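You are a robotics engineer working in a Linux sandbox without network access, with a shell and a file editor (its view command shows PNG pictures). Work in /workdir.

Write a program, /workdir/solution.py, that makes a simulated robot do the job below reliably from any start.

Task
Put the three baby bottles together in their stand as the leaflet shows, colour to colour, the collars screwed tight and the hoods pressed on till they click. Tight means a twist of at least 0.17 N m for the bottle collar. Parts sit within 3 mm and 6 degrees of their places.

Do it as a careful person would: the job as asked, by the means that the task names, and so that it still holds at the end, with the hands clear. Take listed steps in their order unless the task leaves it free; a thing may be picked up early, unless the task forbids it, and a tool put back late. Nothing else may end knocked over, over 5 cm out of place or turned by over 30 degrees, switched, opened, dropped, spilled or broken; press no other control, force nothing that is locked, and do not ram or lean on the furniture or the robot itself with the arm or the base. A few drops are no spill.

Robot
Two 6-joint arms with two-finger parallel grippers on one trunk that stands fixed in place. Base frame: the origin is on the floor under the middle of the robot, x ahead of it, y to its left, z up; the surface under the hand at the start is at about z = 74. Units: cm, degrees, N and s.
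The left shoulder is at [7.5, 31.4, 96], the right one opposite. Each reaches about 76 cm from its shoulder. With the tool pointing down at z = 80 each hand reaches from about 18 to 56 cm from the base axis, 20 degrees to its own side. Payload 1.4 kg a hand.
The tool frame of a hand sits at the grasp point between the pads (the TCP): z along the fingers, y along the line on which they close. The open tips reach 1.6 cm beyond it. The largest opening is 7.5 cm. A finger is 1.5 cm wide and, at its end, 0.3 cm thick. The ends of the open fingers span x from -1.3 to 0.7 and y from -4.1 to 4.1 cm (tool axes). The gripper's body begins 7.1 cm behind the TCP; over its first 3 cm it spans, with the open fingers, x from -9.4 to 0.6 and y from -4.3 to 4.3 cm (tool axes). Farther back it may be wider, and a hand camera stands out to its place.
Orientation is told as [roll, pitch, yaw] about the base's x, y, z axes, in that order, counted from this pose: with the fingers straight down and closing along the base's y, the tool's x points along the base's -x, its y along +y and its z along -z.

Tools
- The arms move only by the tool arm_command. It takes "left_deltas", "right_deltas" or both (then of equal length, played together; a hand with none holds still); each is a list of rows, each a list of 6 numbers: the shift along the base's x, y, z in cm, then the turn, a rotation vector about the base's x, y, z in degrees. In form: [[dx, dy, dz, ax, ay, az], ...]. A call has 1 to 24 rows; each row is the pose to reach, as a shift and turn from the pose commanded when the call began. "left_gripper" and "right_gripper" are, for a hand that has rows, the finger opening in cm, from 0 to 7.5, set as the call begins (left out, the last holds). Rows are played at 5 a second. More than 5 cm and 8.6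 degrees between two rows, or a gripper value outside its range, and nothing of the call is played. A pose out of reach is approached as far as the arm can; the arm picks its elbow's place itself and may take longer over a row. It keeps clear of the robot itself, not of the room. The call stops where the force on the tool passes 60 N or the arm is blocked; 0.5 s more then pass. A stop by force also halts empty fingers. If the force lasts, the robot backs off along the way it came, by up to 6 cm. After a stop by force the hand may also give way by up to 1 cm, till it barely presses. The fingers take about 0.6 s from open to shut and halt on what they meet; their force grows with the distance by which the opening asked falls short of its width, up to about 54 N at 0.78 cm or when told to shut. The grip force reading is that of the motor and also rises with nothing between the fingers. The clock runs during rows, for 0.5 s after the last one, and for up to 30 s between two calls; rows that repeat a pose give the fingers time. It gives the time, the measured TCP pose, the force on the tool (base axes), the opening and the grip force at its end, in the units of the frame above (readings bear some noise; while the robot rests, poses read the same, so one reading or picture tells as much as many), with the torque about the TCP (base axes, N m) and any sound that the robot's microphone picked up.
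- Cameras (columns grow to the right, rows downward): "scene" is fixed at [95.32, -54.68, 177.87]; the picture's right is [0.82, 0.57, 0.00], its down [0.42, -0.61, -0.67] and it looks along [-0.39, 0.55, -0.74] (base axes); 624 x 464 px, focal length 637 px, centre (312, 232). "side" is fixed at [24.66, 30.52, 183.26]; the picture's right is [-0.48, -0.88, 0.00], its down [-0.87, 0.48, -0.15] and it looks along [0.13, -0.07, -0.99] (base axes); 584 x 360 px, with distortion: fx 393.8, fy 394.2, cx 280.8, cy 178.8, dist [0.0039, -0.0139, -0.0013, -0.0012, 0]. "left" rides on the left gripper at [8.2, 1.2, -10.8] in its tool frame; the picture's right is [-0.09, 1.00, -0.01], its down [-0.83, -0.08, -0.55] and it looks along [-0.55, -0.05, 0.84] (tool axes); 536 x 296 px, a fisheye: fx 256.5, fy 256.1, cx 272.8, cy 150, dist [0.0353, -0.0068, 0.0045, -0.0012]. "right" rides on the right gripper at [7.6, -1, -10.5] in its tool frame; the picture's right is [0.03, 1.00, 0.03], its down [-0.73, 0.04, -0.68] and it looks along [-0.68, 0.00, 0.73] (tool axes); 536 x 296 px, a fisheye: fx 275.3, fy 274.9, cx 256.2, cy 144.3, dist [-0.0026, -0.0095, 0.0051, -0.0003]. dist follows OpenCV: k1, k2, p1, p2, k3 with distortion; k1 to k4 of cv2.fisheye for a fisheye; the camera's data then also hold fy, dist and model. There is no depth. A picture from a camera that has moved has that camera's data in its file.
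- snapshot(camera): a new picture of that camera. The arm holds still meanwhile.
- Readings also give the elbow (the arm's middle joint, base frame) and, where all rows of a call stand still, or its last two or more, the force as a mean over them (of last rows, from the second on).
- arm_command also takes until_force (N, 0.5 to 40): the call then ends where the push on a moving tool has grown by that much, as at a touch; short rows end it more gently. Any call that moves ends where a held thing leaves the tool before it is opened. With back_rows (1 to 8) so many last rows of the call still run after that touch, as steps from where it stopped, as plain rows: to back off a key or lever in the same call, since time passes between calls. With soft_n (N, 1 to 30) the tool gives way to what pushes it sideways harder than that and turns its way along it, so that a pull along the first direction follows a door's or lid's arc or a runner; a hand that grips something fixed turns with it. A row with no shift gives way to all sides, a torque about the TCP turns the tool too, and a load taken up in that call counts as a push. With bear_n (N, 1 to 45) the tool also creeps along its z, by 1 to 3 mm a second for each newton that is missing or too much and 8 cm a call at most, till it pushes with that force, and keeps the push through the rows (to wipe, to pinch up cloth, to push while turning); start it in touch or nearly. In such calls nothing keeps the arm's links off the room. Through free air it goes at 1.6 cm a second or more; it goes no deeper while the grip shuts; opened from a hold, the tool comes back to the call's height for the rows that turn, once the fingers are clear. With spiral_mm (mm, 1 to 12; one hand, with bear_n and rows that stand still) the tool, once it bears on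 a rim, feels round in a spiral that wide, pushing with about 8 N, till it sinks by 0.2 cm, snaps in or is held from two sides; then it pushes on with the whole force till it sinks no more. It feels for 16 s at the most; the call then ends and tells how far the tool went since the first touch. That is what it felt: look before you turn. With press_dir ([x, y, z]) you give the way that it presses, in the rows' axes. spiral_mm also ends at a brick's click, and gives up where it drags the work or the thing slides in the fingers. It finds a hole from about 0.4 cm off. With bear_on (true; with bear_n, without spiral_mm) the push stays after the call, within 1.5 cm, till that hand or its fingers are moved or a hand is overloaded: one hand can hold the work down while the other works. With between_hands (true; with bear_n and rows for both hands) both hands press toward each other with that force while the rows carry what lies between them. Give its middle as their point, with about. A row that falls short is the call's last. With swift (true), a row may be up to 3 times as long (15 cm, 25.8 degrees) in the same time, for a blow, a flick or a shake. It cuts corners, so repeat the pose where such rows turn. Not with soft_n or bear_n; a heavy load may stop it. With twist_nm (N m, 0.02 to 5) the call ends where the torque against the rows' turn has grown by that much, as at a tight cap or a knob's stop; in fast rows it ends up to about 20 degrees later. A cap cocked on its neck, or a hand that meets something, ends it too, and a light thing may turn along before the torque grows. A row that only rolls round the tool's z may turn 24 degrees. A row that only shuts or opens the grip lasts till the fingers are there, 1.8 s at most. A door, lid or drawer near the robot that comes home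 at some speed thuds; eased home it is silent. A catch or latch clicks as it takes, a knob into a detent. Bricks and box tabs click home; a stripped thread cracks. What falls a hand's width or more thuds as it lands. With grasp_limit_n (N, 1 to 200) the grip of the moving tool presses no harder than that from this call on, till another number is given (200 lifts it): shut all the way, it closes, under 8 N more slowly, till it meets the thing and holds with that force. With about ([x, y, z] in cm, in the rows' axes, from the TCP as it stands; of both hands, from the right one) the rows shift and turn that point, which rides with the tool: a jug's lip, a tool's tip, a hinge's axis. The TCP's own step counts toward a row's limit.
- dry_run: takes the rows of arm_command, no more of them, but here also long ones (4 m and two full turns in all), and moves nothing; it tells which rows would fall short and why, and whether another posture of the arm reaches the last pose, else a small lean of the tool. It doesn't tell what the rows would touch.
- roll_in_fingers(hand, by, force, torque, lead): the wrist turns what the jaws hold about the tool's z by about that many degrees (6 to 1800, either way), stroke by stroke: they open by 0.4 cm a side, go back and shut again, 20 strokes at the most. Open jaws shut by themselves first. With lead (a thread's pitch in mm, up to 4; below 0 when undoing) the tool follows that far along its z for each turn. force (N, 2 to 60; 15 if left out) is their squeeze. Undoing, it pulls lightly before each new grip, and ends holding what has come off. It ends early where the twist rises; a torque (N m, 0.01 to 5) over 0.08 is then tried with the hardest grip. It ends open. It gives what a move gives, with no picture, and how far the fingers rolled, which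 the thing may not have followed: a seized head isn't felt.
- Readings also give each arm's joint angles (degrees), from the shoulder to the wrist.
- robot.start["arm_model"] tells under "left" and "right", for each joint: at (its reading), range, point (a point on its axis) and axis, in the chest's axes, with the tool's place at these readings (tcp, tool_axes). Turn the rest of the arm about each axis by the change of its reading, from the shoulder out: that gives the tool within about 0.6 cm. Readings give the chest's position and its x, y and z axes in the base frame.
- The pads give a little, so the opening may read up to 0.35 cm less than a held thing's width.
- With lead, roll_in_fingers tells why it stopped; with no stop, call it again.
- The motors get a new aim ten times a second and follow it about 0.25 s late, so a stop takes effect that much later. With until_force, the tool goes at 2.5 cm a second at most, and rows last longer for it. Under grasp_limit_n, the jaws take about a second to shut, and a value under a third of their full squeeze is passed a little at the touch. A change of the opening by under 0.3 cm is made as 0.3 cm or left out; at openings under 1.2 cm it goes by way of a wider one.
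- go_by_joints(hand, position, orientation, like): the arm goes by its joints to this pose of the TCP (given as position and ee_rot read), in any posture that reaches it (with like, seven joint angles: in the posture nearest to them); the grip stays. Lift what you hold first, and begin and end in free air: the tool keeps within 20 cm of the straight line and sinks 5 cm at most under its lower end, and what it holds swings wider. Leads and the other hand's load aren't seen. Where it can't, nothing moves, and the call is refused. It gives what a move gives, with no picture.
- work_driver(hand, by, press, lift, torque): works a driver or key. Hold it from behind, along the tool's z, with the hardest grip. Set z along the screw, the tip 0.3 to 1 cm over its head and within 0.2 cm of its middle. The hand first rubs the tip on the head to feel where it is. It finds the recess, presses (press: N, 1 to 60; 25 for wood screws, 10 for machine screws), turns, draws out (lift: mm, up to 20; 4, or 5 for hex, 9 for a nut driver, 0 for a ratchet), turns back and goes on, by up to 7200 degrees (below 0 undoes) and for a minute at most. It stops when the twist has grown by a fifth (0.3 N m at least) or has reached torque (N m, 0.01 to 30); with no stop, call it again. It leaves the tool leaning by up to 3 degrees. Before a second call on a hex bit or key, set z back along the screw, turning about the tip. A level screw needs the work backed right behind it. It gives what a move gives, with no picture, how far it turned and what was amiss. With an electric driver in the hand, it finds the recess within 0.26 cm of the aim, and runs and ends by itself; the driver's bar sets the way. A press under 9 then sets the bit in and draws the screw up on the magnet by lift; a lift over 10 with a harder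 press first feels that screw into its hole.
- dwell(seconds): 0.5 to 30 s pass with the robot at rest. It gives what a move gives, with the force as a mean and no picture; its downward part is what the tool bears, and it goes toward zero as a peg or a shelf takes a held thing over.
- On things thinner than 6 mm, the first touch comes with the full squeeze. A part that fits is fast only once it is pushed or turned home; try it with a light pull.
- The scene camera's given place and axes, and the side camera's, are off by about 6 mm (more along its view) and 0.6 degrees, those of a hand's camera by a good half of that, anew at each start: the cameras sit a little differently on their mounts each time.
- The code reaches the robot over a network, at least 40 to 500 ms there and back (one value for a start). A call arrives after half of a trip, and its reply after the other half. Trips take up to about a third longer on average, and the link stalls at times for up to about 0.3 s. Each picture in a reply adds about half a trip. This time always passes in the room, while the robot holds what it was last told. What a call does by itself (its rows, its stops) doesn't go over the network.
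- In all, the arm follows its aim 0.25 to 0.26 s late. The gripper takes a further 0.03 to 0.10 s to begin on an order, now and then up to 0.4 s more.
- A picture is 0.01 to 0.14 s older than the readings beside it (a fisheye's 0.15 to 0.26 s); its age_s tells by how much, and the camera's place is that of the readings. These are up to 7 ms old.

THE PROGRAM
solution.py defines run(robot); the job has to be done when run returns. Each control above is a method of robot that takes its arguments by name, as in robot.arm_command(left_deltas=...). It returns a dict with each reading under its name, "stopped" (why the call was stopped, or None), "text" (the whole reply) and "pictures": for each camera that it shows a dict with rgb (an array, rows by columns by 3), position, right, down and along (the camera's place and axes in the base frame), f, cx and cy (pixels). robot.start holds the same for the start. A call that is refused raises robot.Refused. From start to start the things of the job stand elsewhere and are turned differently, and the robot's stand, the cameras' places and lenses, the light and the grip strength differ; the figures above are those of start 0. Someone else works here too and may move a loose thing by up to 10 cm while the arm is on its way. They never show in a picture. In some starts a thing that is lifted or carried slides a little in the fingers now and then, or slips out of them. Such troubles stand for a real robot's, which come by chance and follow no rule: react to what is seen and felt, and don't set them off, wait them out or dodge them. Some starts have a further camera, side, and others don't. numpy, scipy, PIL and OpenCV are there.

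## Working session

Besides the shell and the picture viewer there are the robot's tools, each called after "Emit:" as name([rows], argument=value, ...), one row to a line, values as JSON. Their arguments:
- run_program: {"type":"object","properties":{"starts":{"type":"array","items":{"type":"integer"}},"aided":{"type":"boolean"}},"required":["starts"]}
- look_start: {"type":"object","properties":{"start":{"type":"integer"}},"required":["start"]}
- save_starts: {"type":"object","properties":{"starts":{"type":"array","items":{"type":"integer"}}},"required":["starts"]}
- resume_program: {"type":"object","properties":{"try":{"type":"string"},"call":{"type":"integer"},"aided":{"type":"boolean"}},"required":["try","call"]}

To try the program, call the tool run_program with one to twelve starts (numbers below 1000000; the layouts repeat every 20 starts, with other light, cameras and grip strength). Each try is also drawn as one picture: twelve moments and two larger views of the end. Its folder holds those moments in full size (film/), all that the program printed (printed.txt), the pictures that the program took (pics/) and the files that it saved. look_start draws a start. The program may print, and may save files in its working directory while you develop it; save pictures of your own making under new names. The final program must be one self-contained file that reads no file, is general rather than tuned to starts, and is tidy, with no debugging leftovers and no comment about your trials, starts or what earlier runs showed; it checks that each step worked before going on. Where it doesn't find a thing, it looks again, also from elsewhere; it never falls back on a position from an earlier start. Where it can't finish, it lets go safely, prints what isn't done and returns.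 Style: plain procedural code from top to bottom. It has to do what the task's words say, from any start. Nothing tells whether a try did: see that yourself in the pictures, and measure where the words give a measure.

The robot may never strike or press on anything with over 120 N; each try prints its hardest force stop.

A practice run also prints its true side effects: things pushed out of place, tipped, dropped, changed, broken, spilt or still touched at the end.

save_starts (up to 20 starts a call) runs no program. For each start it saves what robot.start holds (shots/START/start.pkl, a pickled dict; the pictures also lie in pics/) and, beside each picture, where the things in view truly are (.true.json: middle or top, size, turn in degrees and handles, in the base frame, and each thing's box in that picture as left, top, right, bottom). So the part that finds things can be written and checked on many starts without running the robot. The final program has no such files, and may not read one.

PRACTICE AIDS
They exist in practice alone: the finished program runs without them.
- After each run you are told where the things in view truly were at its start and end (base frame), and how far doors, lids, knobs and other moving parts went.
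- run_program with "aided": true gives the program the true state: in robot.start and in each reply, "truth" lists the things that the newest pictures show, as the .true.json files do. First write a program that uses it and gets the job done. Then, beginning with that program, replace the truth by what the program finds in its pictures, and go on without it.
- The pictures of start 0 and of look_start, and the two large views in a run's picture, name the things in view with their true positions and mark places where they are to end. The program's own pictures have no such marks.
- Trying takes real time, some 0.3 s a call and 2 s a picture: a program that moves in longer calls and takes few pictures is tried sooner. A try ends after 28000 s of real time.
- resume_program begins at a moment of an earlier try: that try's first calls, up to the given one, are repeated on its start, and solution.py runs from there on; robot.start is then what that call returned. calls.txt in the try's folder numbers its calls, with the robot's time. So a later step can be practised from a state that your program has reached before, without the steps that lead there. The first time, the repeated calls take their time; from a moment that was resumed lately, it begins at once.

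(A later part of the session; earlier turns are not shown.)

```bash
cd /workdir && cat src/e_find.py src/f_plan.py
```

```text
# ================================================================ searching pictures

def colour_at(shot, points):
    """The number in COLOURS of the colour along each row of points in the camera's frame, or -1."""
    _, a, b = np.median(sample(shot["lab"], project(shot, points)), axis=1).T
    return np.select([(a < -10) & (b > -8) & (b < -1.6 * a), (b > 20) & (np.abs(a) < 0.6 * b),
                      (a > 8) & (b < 1.1 * a)], range(3), -1)


def likeness(shot, points, tangents):
    """How well each row of edge points in the camera's frame lies along the picture's edges."""
    pixels = project(shot, points)
    tx, ty = np.moveaxis(unit(project(shot, points + 0.01 * tangents) - pixels), -1, 0)
    grain, shown = sample(shot["grain"], pixels), in_view(shot, points)
    along = grain[..., 0] * (ty * ty - tx * tx) - grain[..., 1] * 2 * tx * ty
    return (along * shown).sum(1) / np.maximum(shown.sum(1), 0.85 * shown.shape[1])


def sightings(shot, kind):
    """Where a picture seems to show upright things of a kind: the score, colour and ray of each.

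    A round thing looks the same all round a circle about the camera's foot, so the search goes circle by circle.
    """
    if kind in shot:
        return shot[kind]
    place, axes = camera_pose(shot)
    radius, height = PAINT[kind]
    paint = [[radius * np.cos(angle), radius * np.sin(angle), height] for angle in np.linspace(-1, 1, 5)]
    found, spacing = [], (place[2] - REST.get(kind, 0)) / 170
    for away in np.arange(0.5, 300 if kind == "vent" else 230) * spacing:
        eye = np.array([away, 0, 170 * spacing])
        spins = Rotation.from_rotvec(np.linspace(0, 2 * np.pi, int(6 + 6 * away / spacing))[:, None] * UP).as_matrix()
        spots, spins = (place - eye @ spins)[:, :2], spins @ axes
        spins = spins[in_view(shot, (height * UP - eye) @ spins) & np.all((spots > WORK_AREA[0]) & (spots < WORK_AREA[1]), 1)]
        colours = colour_at(shot, (paint - eye) @ spins) if len(spins) and kind != "hole" else np.ones(len(spins), int)
        spins, colours = spins[colours >= 0], colours[colours >= 0]
        if len(spins):
            step = 4 * np.linalg.norm(eye) / shot["f"]
            points, tangents, _ = circle(*RIM[kind], step) if kind in RIM else round_outline(kind, eye, step)
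            scores = likeness(shot, (points - eye) @ spins, tangents @ spins)
            found += [(scores[k], COLOURS[colours[k]], -eye @ spins[k]) for k in np.flatnonzero(scores > LEAST_LIKENESS[kind])]
    shot[kind] = []
    for sighting in sorted(found, key=lambda each: -each[0]):
        if all(np.linalg.norm(sighting[2] - other[2]) > 3 for other in shot[kind]):
            shot[kind].append(sighting)
    return shot[kind]


def unclaimed(shots, kind, colour):
    """The sightings that no known part accounts for: their scores, their spots, and picture and ray of each."""
    scores, spots, sources = [], np.zeros((0, 3)), []
    for shot in shots:
        place, axes = camera_pose(shot)
        known = [origin + thing_axes[:, 2] * PAINT[thing["kind"]][1] for thing, origin, thing_axes in in_sight(shot, THINGS)
                 if thing["kind"] in PAINT and SHADE[thing["colour"]] == SHADE[colour]]
        for score, shade, ray in sightings(shot, kind):
            middle = unit(ray + axes[2] * PAINT[kind][1])
            if shade == SHADE[colour] and all(np.linalg.norm(np.cross(middle, other)) > 2.4 for other in known):
                spots = np.vstack([spots, place + axes @ ray * (REST.get(kind, 0) - place[2]) / (axes[2] @ ray)])
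                scores.append(score)
                sources.append((shot, ray))
    return np.array(scores), spots, sources


def aim_at(shot, thing, ray):
    """Learn from a thing having been sighted along a ray, unless that is too far from what is known."""
    rows, slopes = sensitivity(shot, thing)
    cov = slopes @ BELIEF["cov"][np.ix_(rows, rows)] @ slopes.T
    across = np.c_[np.linalg.svd(ray[None])[2][1:], np.zeros((2, 3))]
    miss = -across[:, :3] @ seen_from(shot, thing)[0]
    pull = np.linalg.solve(across @ cov @ across.T + 0.3 ** 2 * np.eye(2), miss)
    if miss @ pull < 14:
        absorb(rows, slopes, cov @ across.T @ pull, across.T @ across / 0.3 ** 2)


def locate(thing, shots):
    """Put a part where most sightings agree that it stands, if they are convincing."""
    scores, spots, sources = unclaimed(shots, thing["kind"], thing["colour"])
    near = np.linalg.norm(spots[:, None] - spots, axis=2) < 3
    weights = (scores - LEAST_LIKENESS[thing["kind"]]) ** 2
    support = near @ weights + weights
    if support.max(initial=0) > 0.16:
        best = support.argmax()
        put_thing(thing, spots[best], np.eye(3), [4, 4, 0.1 if thing["kind"] == "vent" else 0.01, 0.002, 0.002, 0])
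        for k in sorted(np.flatnonzero(scores > scores[best] - 0.15), key=lambda k: np.linalg.norm(spots[k] - spots[best])):
            aim_at(sources[k][0], thing, sources[k][1])


def locate_stand(stand, shots):
    """Put the stand where three holes are sighted in a row."""
    scores, spots, _ = unclaimed(shots, "hole", "tan")
    rows = []
    for first, last in itertools.combinations(spots[scores > 0.65], 2):
        if abs(np.linalg.norm(last - first) - 2 * HOLE_PITCH) < 1.2:
            support = [(np.linalg.norm(spots - hole, axis=1) < 1.2) @ (scores - LEAST_LIKENESS["hole"]) ** 2
                       for hole in (first, (first + last) / 2, last)]
            rows.append((np.prod(support), *(first + last)[:2] / 2, np.arctan2(*(last - first)[1::-1])))
    if rows and max(rows)[0] > 0.001:
        _, x, y, yaw = max(rows)
        put_thing(stand, [x, y, 0], about(2, yaw), [0.6, 0.6, 0.01, 0.002, 0.002, 0.04])


def read_marks(stand, shots):
    """Tell each hole's colour by how much redder than the wood the marks beside it are."""
    marks = np.array([[0, side * y, z] for side in (-1, 1) for y, z in ((3.6, STAND_SIZE[2]), (STAND_SIZE[1], 1.8))])
    places = np.array([-HOLE_PITCH, 0, HOLE_PITCH])
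    redness, count = np.zeros(3), np.zeros(3)
    for shot in shots:
        origin, axes = seen_from(shot, stand)
        eye = -origin @ axes
        facing = marks[(marks[:, 2] > 3) | (eye[1] / marks[:, 1] > 2)]
        mark, wood = ((facing + (places[:, None, None] + aside) * [1, 0, 0]) @ axes.T + origin for aside in (0, 3.3))
        shown = in_view(shot, mark) & in_view(shot, wood)
        change = sample(shot["lab"], project(shot, mark)) - sample(shot["lab"], project(shot, wood))
        redness += (change[..., 1] * shown).sum(1)
        count += shown.sum(1)
    stand["holes"] = dict(zip(COLOURS, places[np.argsort(redness / np.maximum(count, 1))]))
    stand["shown"] = count.min() > 0


def review(shots):
    """Fit all things to pictures that were taken before. Gives, per thing, how many more bear it out than deny it."""
    votes = np.zeros(len(THINGS))
    for shot in shots:
        arm = ARM[shot["hand"]]
        shot.pop(("jacobian", None), None)
        look(shot["hand"], shot)
        votes += [{True: 1, False: -1, None: 0}[thing["seen"]] for thing in THINGS]
        arm["cal"][DRIFT] = 0
        forget(arm["index"][DRIFT], CALIBRATION_SD[DRIFT])
    return votes


def find_lost(shots):
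    """Search these pictures for all things whose place isn't known."""
    lost = lost_things()
    for thing in lost:
        (locate_stand if thing["kind"] == "stand" else locate)(thing, shots)
    for thing, votes in zip(THINGS, review(shots)):
        if votes <= 0 and among(thing, lost):
            thing["shown"] = False
    if the_stand()["shown"] and among(the_stand(), lost):
        read_marks(the_stand(), shots)
    vents = np.array([thing["at"] for thing in THINGS if thing["kind"] == "vent" and thing["shown"]])
    if len(vents) == 3 and "rack" not in BOXES:
        along = np.linalg.svd(vents - vents.mean(0))[2][0]
        BOXES["rack"] = (vents.mean(0) * [1, 1, 0], about(2, np.arctan2(along[1], along[0])), RACK_SIZE * [-1, -1, 0], RACK_SIZE)


def find_in_hand(shot, thing):
    """Search for how a held part has slid and turned between the pads. False if it isn't there."""
    hand, grid = thing["holder"], np.arange(-15, 16) / 10
    shifts = np.array([[x, 0, z] for x in grid for z in grid])
    slides = []
    for angle in np.radians(np.arange(-27, 28, 1.5)):
        spin = about(1, angle)
        turned = {**thing, "at": PAD + spin @ (thing["at"] - PAD), "axes": spin @ thing["axes"]}
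        points, tangents, _, _ = visible_edges(shot, turned, *seen_from(shot, turned), [])
        if len(points) > 14:
            some = slice(None, None, 1 + len(points) // 80)
            scores = likeness(shot, points[some] + (shifts @ camera_pose(shot, hand)[1])[:, None], tangents[some])
            scores -= 0.1 * np.linalg.norm(shifts, axis=1) + 0.12 * abs(angle)
            slides.append((scores.max(), angle, scores.argmax()))
    score, angle, best = max(slides, default=(0, 0, 0))
    if score < LEAST_LIKENESS[thing["kind"]]:
        return False
    for each in held_by(hand):
        each.update(at=PAD + about(1, angle) @ (each["at"] - PAD) + shifts[best], axes=about(1, angle) @ each["axes"])
    loosen(held_by(hand), PAD, [0.1, 0.03, 0.1, 0.01, 0.05 if angle or shifts[best].any() else 0.02, 0.01])
    thing["seen"] = observe(shot, thing)
    return True

# ================================================================ keeping clear

def world_pose(thing):
    """A thing's origin and axes in the table frame, whether or not it is held."""
    if thing["holder"] is None:
        return thing["at"], thing["axes"]
    point, axes = hand_pose(thing["holder"])
    return point + axes @ thing["at"], axes @ thing["axes"]


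def held_by(hand):
    return [thing for thing in THINGS if thing["holder"] == hand]


def among(thing, things):
    return any(thing is other for other in things)


def hand_points(hand, opening):
    """Points all over the fingers, the gripper's body and the camera, in the tool frame."""
    depths = np.array([1.55, 0.8, 0, -0.8, -1.6, -2.6, -3.7, -4.9, -6.15])
    sections = zip(depths, *(np.interp(-depths, -FINGER[:, 0], FINGER[:, k]) for k in (1, 2, 3)))
    fingers = [[x, side * (opening / 2 + y), z] for z, far, *faces in sections
               for x in np.linspace(far, FINGER_BACK, int(3 - 0.6 * far)) for y in faces for side in (-1, 1)]
    body = itertools.product(np.linspace(-9.4, FINGER_BACK, 7), np.linspace(-4.5, 4.5, 7), [-7])
    wrist = itertools.product(np.linspace(-9.4, FINGER_BACK, 5), (-5.5, -2, 2, 5.5), (-9.5, -12))
    camera = ARM[hand]["mount"][0] + list(itertools.product((-4, -1.5, 1.7), (-1.7, 1.7), (-2, 1.2)))
    return np.vstack([fingers, list(body), list(wrist), camera])


def load_points(hand):
    """Points all over what the hand holds, in the tool frame."""
    rings = [thing["at"] + circle(radius, height, 9)[0] @ thing["axes"].T
             for thing in held_by(hand) for radius, bottom, top in SOLID[thing["kind"]]
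             for height in np.arange(bottom, top, 2.0)]
    return np.vstack(rings + [np.zeros((0, 3))])


def hand_boxes(hand):
    """The room that a hand takes up, as boxes."""
    pose, camera = hand_pose(hand), ARM[hand]["mount"][0]
    return [(*pose, camera - 2, camera + 2), (*pose, np.array([-9.4, -6, -22]), np.array([FINGER_BACK, 6, -4])),
            (*pose, np.array([-5, -4.8, -4]), np.array([FINGER_BACK, 4.8, FINGER[0, 0]]))]


def distances(hand, cloud, ignore=(), boxes=()):
    """How far points in the table frame are from the boxes and from the parts that the hand doesn't hold."""
    least = np.full(cloud.shape[:-1], np.inf)
    for origin, axes, low, high in [*BOXES.values(), (np.zeros(3), np.eye(3), *BEAM), *boxes]:
        local = (cloud - origin) @ axes
        least = np.minimum(least, np.maximum(low - local, local - high).max(-1))
    for thing in THINGS:
        if thing["shown"] and thing["kind"] in SOLID and thing["holder"] != hand and not among(thing, ignore):
            origin, axes = world_pose(thing)
            x, y, z = np.moveaxis((cloud - origin) @ axes, -1, 0)
            for radius, bottom, top in SOLID[thing["kind"]]:
                least = np.minimum(least, np.max([np.hypot(x, y) - radius, bottom - z, z - top], axis=0))
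    return least


def room(hand, poses, points, ignore=(), boxes=()):
    """For each pose, the least gap around points that ride on the hand.

    The fingertips may come closer to what lies below them than the rest may.
    """
    cloud = np.array([point + points @ axes.T for point, axes in poses])
    cloud[..., 2] += np.clip(points[:, 2] - 0.4, 0, 1.1) * (points[:, 2] <= FINGER[0, 0])
    return np.minimum(distances(hand, cloud, ignore, boxes), cloud[..., 2]).min(1)


def raised(hand, pose, height, least_pull):
    """The pose lifted to a height and drawn toward the shoulder, farther if the reach demands it."""
    point, axes = np.r_[pose[0][:2], max(pose[0][2], height)], pose[1]
    inward = unit((SHOULDER[hand] - point) * [1, 1, 0])
    for pull in range(least_pull, 22, 2):
        if joints_for(hand, point + pull * inward, axes) is not None:
            return point + pull * inward, axes
    return pose


def travel(hand, point, axes, opening=None):
    """Go to a pose in free air by the lowest way that keeps clear of everything."""
    arm, start, goal = ARM[hand], hand_pose(hand), (point, axes)
    points = np.vstack([hand_points(hand, max(opening or 0, jaw_width(hand))), load_points(hand)])
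    ways = []
    for pull, height in itertools.product((0, 10), (0, 9, 13, 17, 20, 23, 26, 29, 32)):
        first, last = raised(hand, start, height, pull), raised(hand, goal, height, pull)
        up, down = line_joints(hand, start, first, 3.0), line_joints(hand, last, goal, 3.0)
        over = joints_for(hand, *last)
        if down is None or over is None:
            continue
        up = up or [arm["q"]]
        path = up + in_rows(hand, [over], 4.0, up[-1]) + down
        poses = [true_hand(hand, arm["cal"], q, weight_torques(hand, q), 0.0)
                 for q in [arm["q"]] + in_rows(hand, path, 1.5, arm["q"])]
        gaps = room(hand, poses, points, boxes=hand_boxes(OTHER[hand]))
        track = np.array([pose[0][:2] for pose in poses])
        wanted = np.min([gaps[end] - 0.2 + 0.4 * np.linalg.norm(track - track[end], axis=1)
                         for end in (0, -1)], axis=0)
        ways.append(((gaps - np.minimum(wanted, 1.8)).min(), path))
        if ways[-1][0] >= 0:
            break
    spare, path = max(ways, key=lambda way: way[0], default=(-np.inf, None))
    if spare < -1.0:
        raise Trouble("the %s hand has no clear way" % hand)
    follow(hand, path, opening)


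def high_pose(hand, swivel, reach, pitch, twist):
    point = SHOULDER[hand] * [1, 1, 0] + about(2, np.radians(swivel)) @ [reach, 0, min(24 + pitch / 2, 27)]
    return point, tool_axes(*np.radians([swivel + twist, pitch]))


def park(hand):
    """Take a hand out of the other one's way."""
    point, axes = high_pose(hand, *PARK[hand])
    if np.linalg.norm(hand_pose(hand)[0] - point) > 4:
        travel(hand, point, axes)


# ================================================================ choosing poses

def swing(start, end):
    """The smallest rotation that takes one direction to another."""
    normal = np.cross(start, end)
    return turn(unit(normal) * np.arctan2(np.linalg.norm(normal), start @ end))


def hand_yaw(hand):
    axes = hand_pose(hand)[1]
    return np.arctan2(-axes[0, 1], axes[1, 1])


def grasp_pose(thing, yaw, pitch):
    """The hand's pose that has the fingertips at their height on a part."""
    axes, along = tool_axes(yaw, pitch), thing["axes"][:, 2]
    corners = np.array([[x, 0, FINGER[0, 0]] for x in (FINGER[0, 1], FINGER_BACK)])
    drop = -((corners - PAD) @ axes.T @ along).min()
    return thing["at"] + (GRIP[thing["kind"]][0] + drop) * along - axes @ PAD, axes


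def grip_of(thing, pose):
    """How a thing that stands free would sit in a hand at this pose."""
    return {"kind": thing["kind"], "at": (thing["at"] - pose[0]) @ pose[1], "axes": pose[1].T @ thing["axes"]}


def grip_pitch(grip):
    """The hand's pitch that has the held part upright."""
    return np.arctan2(-grip["axes"][0, 2], -grip["axes"][2, 2])


def carry_pose(grip, at, yaw):
    """The hand's pose that has the held part upright at this place."""
    axes = tool_axes(yaw, grip_pitch(grip))
    axes = swing(axes @ grip["axes"][:, 2], UP) @ axes
    return at - axes @ grip["at"], axes


def pose_cost(hand, pose, lift, points, ignore):
    """How awkward it is to work at a pose and rise from it; infinite if it can't be done."""
    joints = [joints_for(hand, pose[0] + height * UP, pose[1], 0.1) for height in (0, lift)]
    if any(q is None for q in joints):
        return np.inf
    gap = room(hand, [pose], points, ignore)[0]
    if gap < 0.3:
        return np.inf
    stretch = max(0, np.radians(55) - min(q[2] for q in joints))
    return abs(joints[0][4]) + abs(joints[0][5]) + 30 * stretch ** 2 + 4 * max(0, 1.3 - gap)


def yaw_costs(hand, grip, at, lift, ignore=()):
    """The hand's yaws around a place, and the cost of having the held part there at each."""
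    yaws = bearing(hand, at) + np.radians(np.arange(-105, 106, 15))
    points = hand_points(hand, GRIP[grip["kind"]][2])
    return yaws, np.array([pose_cost(hand, carry_pose(grip, at, yaw), lift, points, ignore) for yaw in yaws])


def widest_sweep(yaws, costs):
    """The ends of the longest unbroken run of easy yaws."""
    runs = [[yaw for yaw, _ in run] for easy, run in
            itertools.groupby(zip(yaws, costs), lambda pair: pair[1] < min(costs.min() + 1.3, 99)) if easy]
    best = max(runs, key=len, default=[0])
    return best[0], best[-1]


def grasps(hand, thing, most_pitch, ignore=()):
    """The ways to take a thing: for each pitch the cost, the best yaw and that pitch."""
    points = hand_points(hand, GRIP[thing["kind"]][2])
    yaws = bearing(hand, thing["at"]) + np.radians(np.arange(-105, 106, 15))
    found = []
    for pitch in np.radians(np.arange(6, most_pitch + 1, 4)):
        cost, yaw = min((pose_cost(hand, grasp_pose(thing, yaw, pitch), lift_height(thing), points, [thing, *ignore]), yaw)
                        for yaw in yaws)
        if cost < np.inf:
            found.append((cost + 5 * abs(pitch - np.radians(10)), yaw, pitch))
    return found


def easy_to_take(hands, thing, most_pitch):
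    """Whether one of the hands can still take a thing once the bottles are in the stand."""
    BOXES["bottles"] = (*BOXES["stand"][:2], np.array([-11, -2.6, 0]), np.array([11, 2.6, 18]))
    easy = any(grasps(hand, thing, most_pitch) for hand in hands)
    del BOXES["bottles"]
    return easy


def lift_height(thing):
    """How far the hand goes straight down to take a thing, and straight up with it."""
    return {"bottle": 6.5, "vent": 9.8, "teat": 4.5, "collar": 3.5, "hood": 5.0}[thing["kind"]]
```

```bash
cd /workdir && cat src/g_work.py src/h_job.py
```

```text
# ================================================================ taking and setting down

def name(thing):
    return "the %s %s" % (thing["colour"], thing["kind"])


def the_stand():
    return next(thing for thing in THINGS if thing["kind"] == "stand")


def placed_parts():
    return [thing for stack in STACKS.values() for thing in stack]


def loose_parts():
    return [thing for thing in THINGS if thing["kind"] != "stand" and not among(thing, placed_parts())]


def rides(thing):
    """Whether a part is on a bottle, and so goes wherever that goes."""
    return thing["kind"] != "bottle" and among(thing, placed_parts())


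def lost_things():
    return [thing for thing in THINGS if not thing["shown"] and not rides(thing)]


def seat(colour, kind):
    """Where a part belongs: over the hole of that colour, in line with the parts already there."""
    stand = the_stand()
    hole = stand["at"] + stand["axes"][:, 0] * stand["holes"][colour]
    below = [thing for thing in STACKS[colour] if not thing["holder"] and kind not in ("bottle", thing["kind"])]
    tops = [thing["at"] + thing["axes"][:, 2] * (SEAT["vent"] - SEAT[thing["kind"]]) for thing in below]
    centre = hole if not tops else np.mean(tops[1:], axis=0) if kind == "collar" else tops[-1]
    return np.r_[centre[:2], SEAT[kind]]


def over_seat(thing):
    return world_pose(thing)[0][2] - SEAT[thing["kind"]]


def restack(colour):
    """Take the parts of a hole to stand upright in it again, wherever its play has left them."""
    stack, hole = STACKS[colour], seat(colour, "bottle")
    for thing in stack:
        raised_by = max(0, 0.42 - thing.get("turned", THREAD) * THREAD_LEAD)
        put_thing(thing, np.r_[hole[:2], SEAT[thing["kind"]] + raised_by], np.eye(3),
                  [0.05, 0.05, 0.12 if raised_by else 0.05, 0.008, 0.008, 0])
    loosen(stack, hole, [0.13, 0.13, 0.02, 0.006, 0.006, 0])
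    loosen([the_stand()] + placed_parts(), the_stand()["at"], [0.05, 0.05, 0, 0, 0, 0.003])


def take_hold(hand, thing, yaw, pitch):
    """From close by: put the open jaws around a part and shut them on it."""
    _, width, _, force = GRIP[thing["kind"]]
    go(hand, *grasp_pose(thing, yaw, pitch), speed=1.5)
    look(hand)
    if thing["seen"] is False and not thing.get("crooked"):
        raise Trouble("%s is not between the jaws" % name(thing))
    settle(hand, *grasp_pose(thing, yaw, pitch), 0.15)
    set_jaws(hand, 0, force, rows=8)
    thing["crooked"] = False
    if not 0.5 * width < jaw_width(hand) < width + 0.4:
        raise Trouble("the jaws did not shut on %s" % name(thing))
    grip = grip_of(thing, hand_pose(hand))
    along = grip["axes"][:, 2]
    put_thing(thing, grip["at"] * [1, 0, 1], swing(along, unit(along * [1, 0, 1])) @ grip["axes"],
              [0.1, 0.08, 0.1, 0.012, 0.02, 0.012], hand)
    thing.update(gripped=True, usual=0.75)
    if not still_held(hand, thing):
        thing.update(holder=None, shown=False)
        raise Trouble("%s is not in the jaws" % name(thing))


def still_held(hand, thing):
    """Look at what the hand holds, and find it anew if it has slid in the fingers."""
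    if jaw_width(hand) < 0.6:
        return False
    shot = look(hand)
    there = (thing["seen"] and thing["match"] > thing["usual"] - 0.1) or find_in_hand(shot, thing)
    thing["usual"] = thing["match"]
    return there


def leave_crooked(thing, colour):
    """Take a part to lie somehow on its place, from where it has to be picked up again."""
    put_thing(thing, seat(colour, thing["kind"]) + 0.3 * UP, np.eye(3), [0.2, 0.2, 0.2, 0.01, 0.01, 0])
    thing["crooked"] = True


def check_hold(hand, thing):
    """Make sure that a part is still held. If it has slipped out, it is lost, or it lies on the place below."""
    if still_held(hand, thing):
        return
    for each in held_by(hand):
        at = world_pose(each)[0]
        each.update(holder=None, shown=False)
        for colour in [] if rides(each) else COLOURS:
            if np.linalg.norm((at - seat(colour, "bottle"))[:2]) < 1.3:
                leave_crooked(each, colour)
    raise Trouble("%s has slipped out" % name(thing))


def reach_for(hand, thing, yaw, pitch):
    """Go to a part, see that it and its neighbours are still there, and take hold of it."""
    park(OTHER[hand])
    point, axes = grasp_pose(thing, yaw, pitch)
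    back = (6.5 if thing["kind"] == "bottle" else 4.5) * unit(UP - axes[:, 2])
    ARM[hand]["open"] = GRIP[thing["kind"]][2]
    travel(hand, point + back, axes, ARM[hand]["open"])
    look(hand)
    for other in [] if thing.get("crooked") else [thing] + loose_parts():
        if other["seen"] is False and np.linalg.norm(other["at"] - thing["at"]) < 16:
            raise Trouble("%s is not where it was" % name(other))
    point, axes = grasp_pose(thing, yaw, pitch)
    settle(hand, point + back, axes, 0.35)
    take_hold(hand, thing, yaw, pitch)


def pick(hand, thing, yaw, pitch):
    reach_for(hand, thing, yaw, pitch)
    rise(hand, lift_height(thing))
    check_hold(hand, thing)


def put_down(hand, thing):
    """Stand the held part on a free spot of the table that the left hand reaches with ease."""
    spots = np.array([[x, y, 0.0] for x in range(29, 48, 2) for y in range(-16, 32, 2)])
    free = distances(hand, spots + UP)
    costs = (np.maximum(np.linalg.norm((spots - SHOULDER["left"])[:, :2], axis=1) - 44, 0) / 3
             + np.maximum(7 - free, 0) + np.linalg.norm(spots - world_pose(thing)[0], axis=1) / 30)
    choices = []
    for k in [k for k in np.argsort(costs) if free[k] > 3.8][:30]:
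        yaws, hand_costs = yaw_costs(hand, thing, spots[k], lift_height(thing))
        choices.append((costs[k] + hand_costs.min(), k, yaws[hand_costs.argmin()]))
    for cost, k, yaw in sorted(choices):
        if cost < np.inf and easy_to_take(["left"], {**thing, "at": spots[k], "axes": np.eye(3)}, 22):
            break
    else:
        raise Trouble("there is no free spot for %s" % name(thing))
    travel(hand, *carry_pose(thing, spots[k] + 2.5 * UP, yaw))
    check_hold(hand, thing)
    go(hand, *carry_pose(thing, spots[k], yaw), speed=1.0)
    at = world_pose(thing)[0]
    set_jaws(hand, GRIP[thing["kind"]][2])
    put_thing(thing, at * [1, 1, 0], np.eye(3), [0.2, 0.2, 0.01, 0.002, 0.002, 0])
    rise(hand, lift_height(thing))
    look(hand)


def bring_nearer(thing):
    choices = [(*grasp, hand) for hand in HANDS for grasp in grasps(hand, thing, 54)]
    if not choices:
        raise Trouble("%s is out of reach" % name(thing))
    _, yaw, pitch, hand = min(choices)
    pick(hand, thing, yaw, pitch)
    put_down(hand, thing)


def clear_behind_stand():
    """Bring nearer the small parts that the bottles would be in the way of."""
    for thing in list(THINGS):
        if thing["kind"] in ("teat", "collar", "hood") and not easy_to_take(HANDS, thing, 46):
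            bring_nearer(thing)


def seat_yaws(thing, grip, colour):
    """The left hand's yaws and their costs for putting a part in its place in this grip."""
    return yaw_costs("left", grip, seat(colour, thing["kind"]), WAY_DOWN[thing["kind"]][0], STACKS[colour] + [thing])


def fetch(thing, colour):
    """Get a part into the left hand, in a grip with which it can go to its place."""
    kind = thing["kind"]
    if thing["holder"] == "left" and seat_yaws(thing, thing, colour)[1].min() < np.inf:
        return
    if thing["holder"]:
        put_down(thing["holder"], thing)
    for _ in range(3):
        choices = []
        for cost, yaw, pitch in grasps("left", thing, MOST_PITCH[kind]):
            yaws, costs = seat_yaws(thing, grip_of(thing, grasp_pose(thing, yaw, pitch)), colour)
            if kind == "collar":
                cost += 3 * max(0, 1.6 - np.ptp(widest_sweep(yaws, costs)))
            choices.append((cost + costs.min(), yaw, pitch))
        cost, yaw, pitch = min(choices, default=(np.inf, 0, 0))
        if cost < np.inf:
            return pick("left", thing, yaw, pitch)
        bring_nearer(thing)
    raise Trouble("%s cannot be brought within reach" % name(thing))


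def lower(thing, colour):
    """Carry the left hand's part over its place and bring it down, lining it up on the way."""
    kind = thing["kind"]
    first, entered, last = WAY_DOWN[kind]
    yaws, costs = seat_yaws(thing, thing, colour)
    if costs.min() == np.inf:
        raise Trouble("%s cannot go to its place in this grip" % name(thing))

    def pose(height):
        return carry_pose(thing, seat(colour, kind) + height * UP, yaws[costs.argmin()])

    travel("left", *pose(first))
    check_hold("left", thing)
    if the_stand()["seen"] is False:
        raise Trouble("the stand is not where it was")
    settle("left", *pose(first), 0.25, thing["at"])
    go("left", *swung_up("left", *pose(entered + 0.3), 0.8), speed=1.2)
    for _ in range(2):
        check_hold("left", thing)
        settle("left", *swung_up("left", *pose(entered), 0.8), 0.08, thing["at"])
    try:
        if kind == "teat":
            set_jaws("left", ROUND_TEAT)
        settle("left", *pose(entered), 0.11, thing["at"], SHOULDER_ONLY)
    except Trouble:
        if kind != "teat":  # held so lightly, a teat may drop the last few millimetres
            raise
    if last < entered:
        go("left", *pose(last), speed=0.7)
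    if kind in ("bottle", "vent"):
        check_hold("left", thing)
        if over_seat(thing) > last + 0.7:
            raise Trouble("%s does not go down" % name(thing))


def let_go(thing, colour):
    """Open the left hand on a part that is in its place."""
    set_jaws("left", GRIP[thing["kind"]][2])
    if not among(thing, STACKS[colour]):
        STACKS[colour].append(thing)
    restack(colour)


def check_seated(thing, colour):
    """Rise from a part that was let go, and see whether it sits as it should; if not, it counts as loose again."""
    for height in (min(lift_height(thing) + 1, 6.5), 1.5, -3):
        rise("left", height)
        loosen([thing], thing["at"], [0.1, 0.1, 0.05, 0.04, 0.04, 0])
        look("left")
        sits = (thing["seen"] and np.abs(thing["at"] - seat(colour, thing["kind"])).max() < 0.4
                and thing["axes"][2, 2] > np.cos(np.radians(7)))
        restack(colour)
        if sits:
            return
    if thing is STACKS[colour][-1]:
        STACKS[colour].pop()
        leave_crooked(thing, colour)
    raise Trouble("%s does not sit in its place" % name(thing))


# ================================================================ collars and hoods

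def stroke(collar, colour):
    """Turn the held collar clockwise as far as the hand can, bearing down on it. Gives the yaw to start from again."""
    at = np.r_[seat(colour, "collar")[:2], world_pose(collar)[0][2]]
    low, high = widest_sweep(*yaw_costs("left", collar, at, 0, STACKS[colour]))
    path = [joints_for("left", *carry_pose(collar, at, yaw)) for yaw in np.arange(hand_yaw("left"), low, -np.radians(6))]
    path = list(itertools.takewhile(lambda q: q is not None, path))
    play_aims("left", in_rows("left", [bearing_down("left", q, 8) for q in path], 2.0))
    press("left", 0)
    collar["turned"] += 6 * len(path)
    return high


def start_thread(collar, colour):
    """Bring the held collar onto its bottle and turn it till it has sunk over the neck."""
    collar["turned"] = 0
    lower(collar, colour)
    high = stroke(collar, colour)
    if over_seat(collar) > 0.9:
        raise Trouble("%s does not go over the neck" % name(collar))
    STACKS[colour].append(collar)
    return high


def screw_down(collar, colour, high):
    """Run the held collar down its thread, stroke by stroke, till the bottle turns with it."""
    for _ in range(18):
        if collar["turned"] > THREAD:
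            return
        at, pitch = np.r_[seat(colour, "collar")[:2], world_pose(collar)[0][2]], grip_pitch(collar)
        back = [joints_for("left", *carry_pose(collar, at, yaw)) for yaw in np.arange(hand_yaw("left"), high, np.radians(7))]
        let_go(collar, colour)
        follow("left", [q for q in back if q is not None])
        take_hold("left", collar, high, pitch)
        high = stroke(collar, colour)
    raise Trouble("%s does not take its thread" % name(collar))


def brace_pose(foot):
    """The right hand's pose, level, with its jaws deep around a bottle whose foot is here."""
    axes = tool_axes(bearing("right", foot), np.pi / 2)
    return foot + 3.5 * UP + 0.3 * axes[:, 2], axes


def meeting_place(bottle):
    """Where both hands can work on the bottle in the left one: its foot, and the left hand's sweep."""
    points, choices = hand_points("right", 7.5), []
    for foot in map(np.array, itertools.product(range(26, 42, 3), range(6, 34, 4), (10.0, 13.0, 16.0))):
        point, axes = brace_pose(foot)
        cost = sum(pose_cost("right", (point - back * axes[:, 2], axes), 0, points, held_by("left")) for back in (0, 7))
        if cost < np.inf and distances("left", foot[None])[0] > 5:
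            choices.append((cost + np.linalg.norm(foot - [30, 20, 10]) / 10, len(choices), foot))
    for _, _, foot in sorted(choices):
        low, high = widest_sweep(*yaw_costs("left", bottle, foot, 0))
        if high - low > 1.0:
            return foot, low, high
    raise Trouble("there is no room for both hands at %s" % name(bottle))


def twist(bottle, low):
    """Turn the left hand about the bottle in short steps. True once the twist is that of a tight collar."""
    point, axes = hand_pose("left")
    centre, along = world_pose(bottle)
    angle, most, felt = 0, hand_yaw("left") - low, 0
    while angle < most:
        angle += np.radians(3.5 if felt < 0.25 else 1.2)
        spin = turn(-angle * along[:, 2])
        q = joints_for("left", centre + spin @ (point - centre), spin @ axes)
        if q is None:
            break
        play_aims("left", in_rows("left", [q] * 3, 2.0))
        felt = wrench("left")[5]
        if felt > TIGHT:
            take_reading(LINK["robot"].dwell(seconds=1.0))
            if wrench("left")[5] > TIGHT - 0.08:
                return True
    return False


def lift_by_collar(collar, colour):
    """Lift a bottle out of its hole by the collar that the left hand holds."""
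    stack = STACKS[colour]
    for thing in stack[:3]:
        put_thing(thing, collar["at"] + collar["axes"][:, 2] * (SEAT[thing["kind"]] - SEAT["collar"]),
                  collar["axes"], [0.03, 0.03, 0.05, 0.003, 0.003, 0.003], "left")
    loosen(stack, PAD, [0.03, 0.03, 0.03, 0.02, 0.02, 0.02])
    DONE.discard(("bottle", colour))
    rise("left", WAY_DOWN["bottle"][0])
    check_hold("left", collar)
    if not still_held("left", stack[0]):
        stack.pop()
        restack(colour)
        DONE.add(("bottle", colour))
        raise Trouble("%s has not taken its thread" % name(collar))


def tighten(collar, colour):
    """The bottle spins in its hole, so the right hand holds it in the air against the left one's twist."""
    bottle = STACKS[colour][0]
    foot, low, high = meeting_place(bottle)
    travel("left", *carry_pose(bottle, foot, high))
    check_hold("left", bottle)
    go("left", *carry_pose(bottle, foot, high), within=0.2, lever=bottle["at"])
    point, axes = brace_pose(world_pose(bottle)[0])
    travel("right", point - 7 * axes[:, 2], axes, 7.5)
    settle("right", point - 7 * axes[:, 2], axes, 0.2)
    try:
        go("right", point, axes, speed=1.5, within=0.15)
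        for _ in range(7):
            set_jaws("right", 0, 35, rows=8)
            if not 3.9 < jaw_width("right") < 5.4:
                raise Trouble("the right hand did not shut on %s" % name(bottle))
            tight = twist(bottle, low)
            press("left", 0)
            if tight:
                DONE.add(("collar", colour))
                return
            set_jaws("right", 7.5)
            back = [joints_for("left", *carry_pose(bottle, foot, yaw)) for yaw in np.arange(hand_yaw("left"), high, 0.12)]
            follow("left", [q for q in back if q is not None])
        raise Trouble("%s did not come tight" % name(collar))
    finally:
        set_jaws("right", 7.5)
        go("right", point - 7 * axes[:, 2], axes, speed=2.0)
        park("right")
        loosen(STACKS[colour], PAD, [0.05, 0.03, 0.05, 0.02, 0.03, 0.02])


def press_till_click(forces, clicks):
    for force in forces:
        if LINK["clicks"] == clicks:
            press("left", force)
    press("left", 0)


def press_home(hood, colour, clicks):
    """Press on the hood's top with the fingertips, harder and harder, till it clicks."""
    top, tip, points = hood["at"] + PROFILE["hood"][-1, 1] * UP, np.array([0.5, 0, FINGER[0, 0]]), hand_points("left", 2.0)
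    poses = [(top - axes @ tip, axes) for axes in
             (tool_axes(bearing("left", top), pitch) for pitch in np.radians(np.arange(10, 50, 4)))]
    costs = [pose_cost("left", pose, 2, points, STACKS[colour]) + k / 3 for k, pose in enumerate(poses)]
    point, axes = poses[np.argmin(costs)]
    travel("left", point + 1.2 * UP, axes)
    set_jaws("left", 2.0)
    go("left", point + 0.3 * UP, axes, within=0.12)
    press_till_click((4, 8, 13, 18, 24, 30, 36, 42, 48, 54), clicks)
    go("left", point + 2 * UP, axes, speed=1.0)
    set_jaws("left", GRIP["hood"][2])
    restack(colour)
    if LINK["clicks"] == clicks:
        raise Trouble("%s did not click" % name(hood))

# ================================================================ the job

def survey(hands, aside):
    """Pictures of the table from all high poses of these hands, swung aside by so many degrees."""
    shots = []
    for hand in hands:
        park(OTHER[hand])
        for swivel, *rest in SURVEY[hand]:
            travel(hand, *high_pose(hand, swivel + aside, *rest), 7.5)
            shots.append(take_shot(hand))
    return shots


def find_all():
    """Look over the table till the place of every thing is known."""
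    for aside in (0, 7, -7):
        shots = survey(HANDS, aside)
        for thing, votes in zip(THINGS, review(shots)):
            if votes <= 0 and (among(thing, loose_parts()) or not placed_parts()):
                thing["shown"] = False
        find_lost(shots)
        if not lost_things():
            return
    raise Trouble("%s cannot be found" % " and ".join(map(name, lost_things())))


def next_part(kind, colour):
    """The part of that kind for a bottle; of the teats, which are all alike, the one at hand or the nearest."""
    fitting = [thing for thing in STACKS[colour] + loose_parts() if thing["kind"] == kind and thing["colour"] in (colour, "tan")]
    return min(fitting, key=lambda thing: (not among(thing, STACKS[colour]), not thing["holder"], not thing.get("crooked"),
                                           np.linalg.norm(thing["at"] - SHOULDER["left"])))


def fit_collar(collar, colour):
    if among(collar, STACKS[colour]):
        _, _, pitch = min(grasps("left", collar, MOST_PITCH["collar"], STACKS[colour]), default=(0, 0, 0.5))
        grip = grip_of(collar, grasp_pose(collar, 0, pitch))
        reach_for("left", collar, widest_sweep(*seat_yaws(collar, grip, colour))[1], pitch)
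        high = stroke(collar, colour)
    else:
        fetch(collar, colour)
        high = start_thread(collar, colour)
    screw_down(collar, colour, high)
    lift_by_collar(collar, colour)
    tighten(collar, colour)


def fit_part(kind, colour):
    """Do one of the leaflet's steps for one bottle, from wherever an earlier go at it has left off."""
    thing, clicks = next_part(kind, colour), LINK["clicks"]
    if kind == "collar":
        return fit_collar(thing, colour)
    if kind != "hood" or not among(thing, STACKS[colour]):
        fetch(thing, colour)
        lower(thing, colour)
        if kind == "hood":
            press_till_click((3, 7, 12, 17, 22), clicks)
            if LINK["clicks"] == clicks and over_seat(thing) > 0.5:
                raise Trouble("%s does not go over the collar" % name(thing))
        let_go(thing, colour)
        check_seated(thing, colour)
    if kind == "hood" and LINK["clicks"] == clicks:
        press_home(thing, colour, clicks)
    DONE.add((kind, colour))


def free_hands():
    """See what the hands hold, and get the empty ones open and up."""
    for hand in HANDS:
        if held_by(hand):
            check_hold(hand, held_by(hand)[0])
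        elif hand_pose(hand)[0][2] < 21:
            set_jaws(hand, ARM[hand]["open"])
            travel(hand, *raised(hand, hand_pose(hand), 22, 0))


def steps_left():
    return [(kind, colour) for kind in SEAT for colour in COLOURS if (kind, colour) not in DONE]


def work():
    """Go on with the job from the present state of things."""
    free_hands()
    if not any(thing["holder"] or thing.get("crooked") for thing in THINGS):
        find_all()
    for hand in HANDS:
        if held_by(hand) and not among(next_part(*steps_left()[0]), held_by(hand)):
            put_down(hand, held_by(hand)[0])
    if not placed_parts() and not any(thing["holder"] for thing in THINGS):
        clear_behind_stand()
    while steps_left():
        fit_part(*steps_left()[0])


def withdraw():
    """Set down whatever is still held, and take both hands clear."""
    for hand in HANDS:
        try:
            for thing in held_by(hand)[:1]:
                put_down(hand, next((each for each in held_by(hand) if each["kind"] == "bottle"), thing))
            park(hand)
        except Trouble as trouble:
            print("The %s hand is not clear: %s." % (hand, trouble))


def run(robot):
    begin(robot)
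    for hand in HANDS:
        observe_fingers(take_shot(hand))
    failed = []
    while steps_left() and failed.count(steps_left()[0]) < 7:
        try:
            work()
        except (Trouble, robot.Refused) as trouble:
            print("Trying again: %s." % trouble)
            failed += steps_left()[:1]
    withdraw()
    for kind, colour in steps_left():
        print("Not done: the %s of the %s bottle." % (kind, colour))
```

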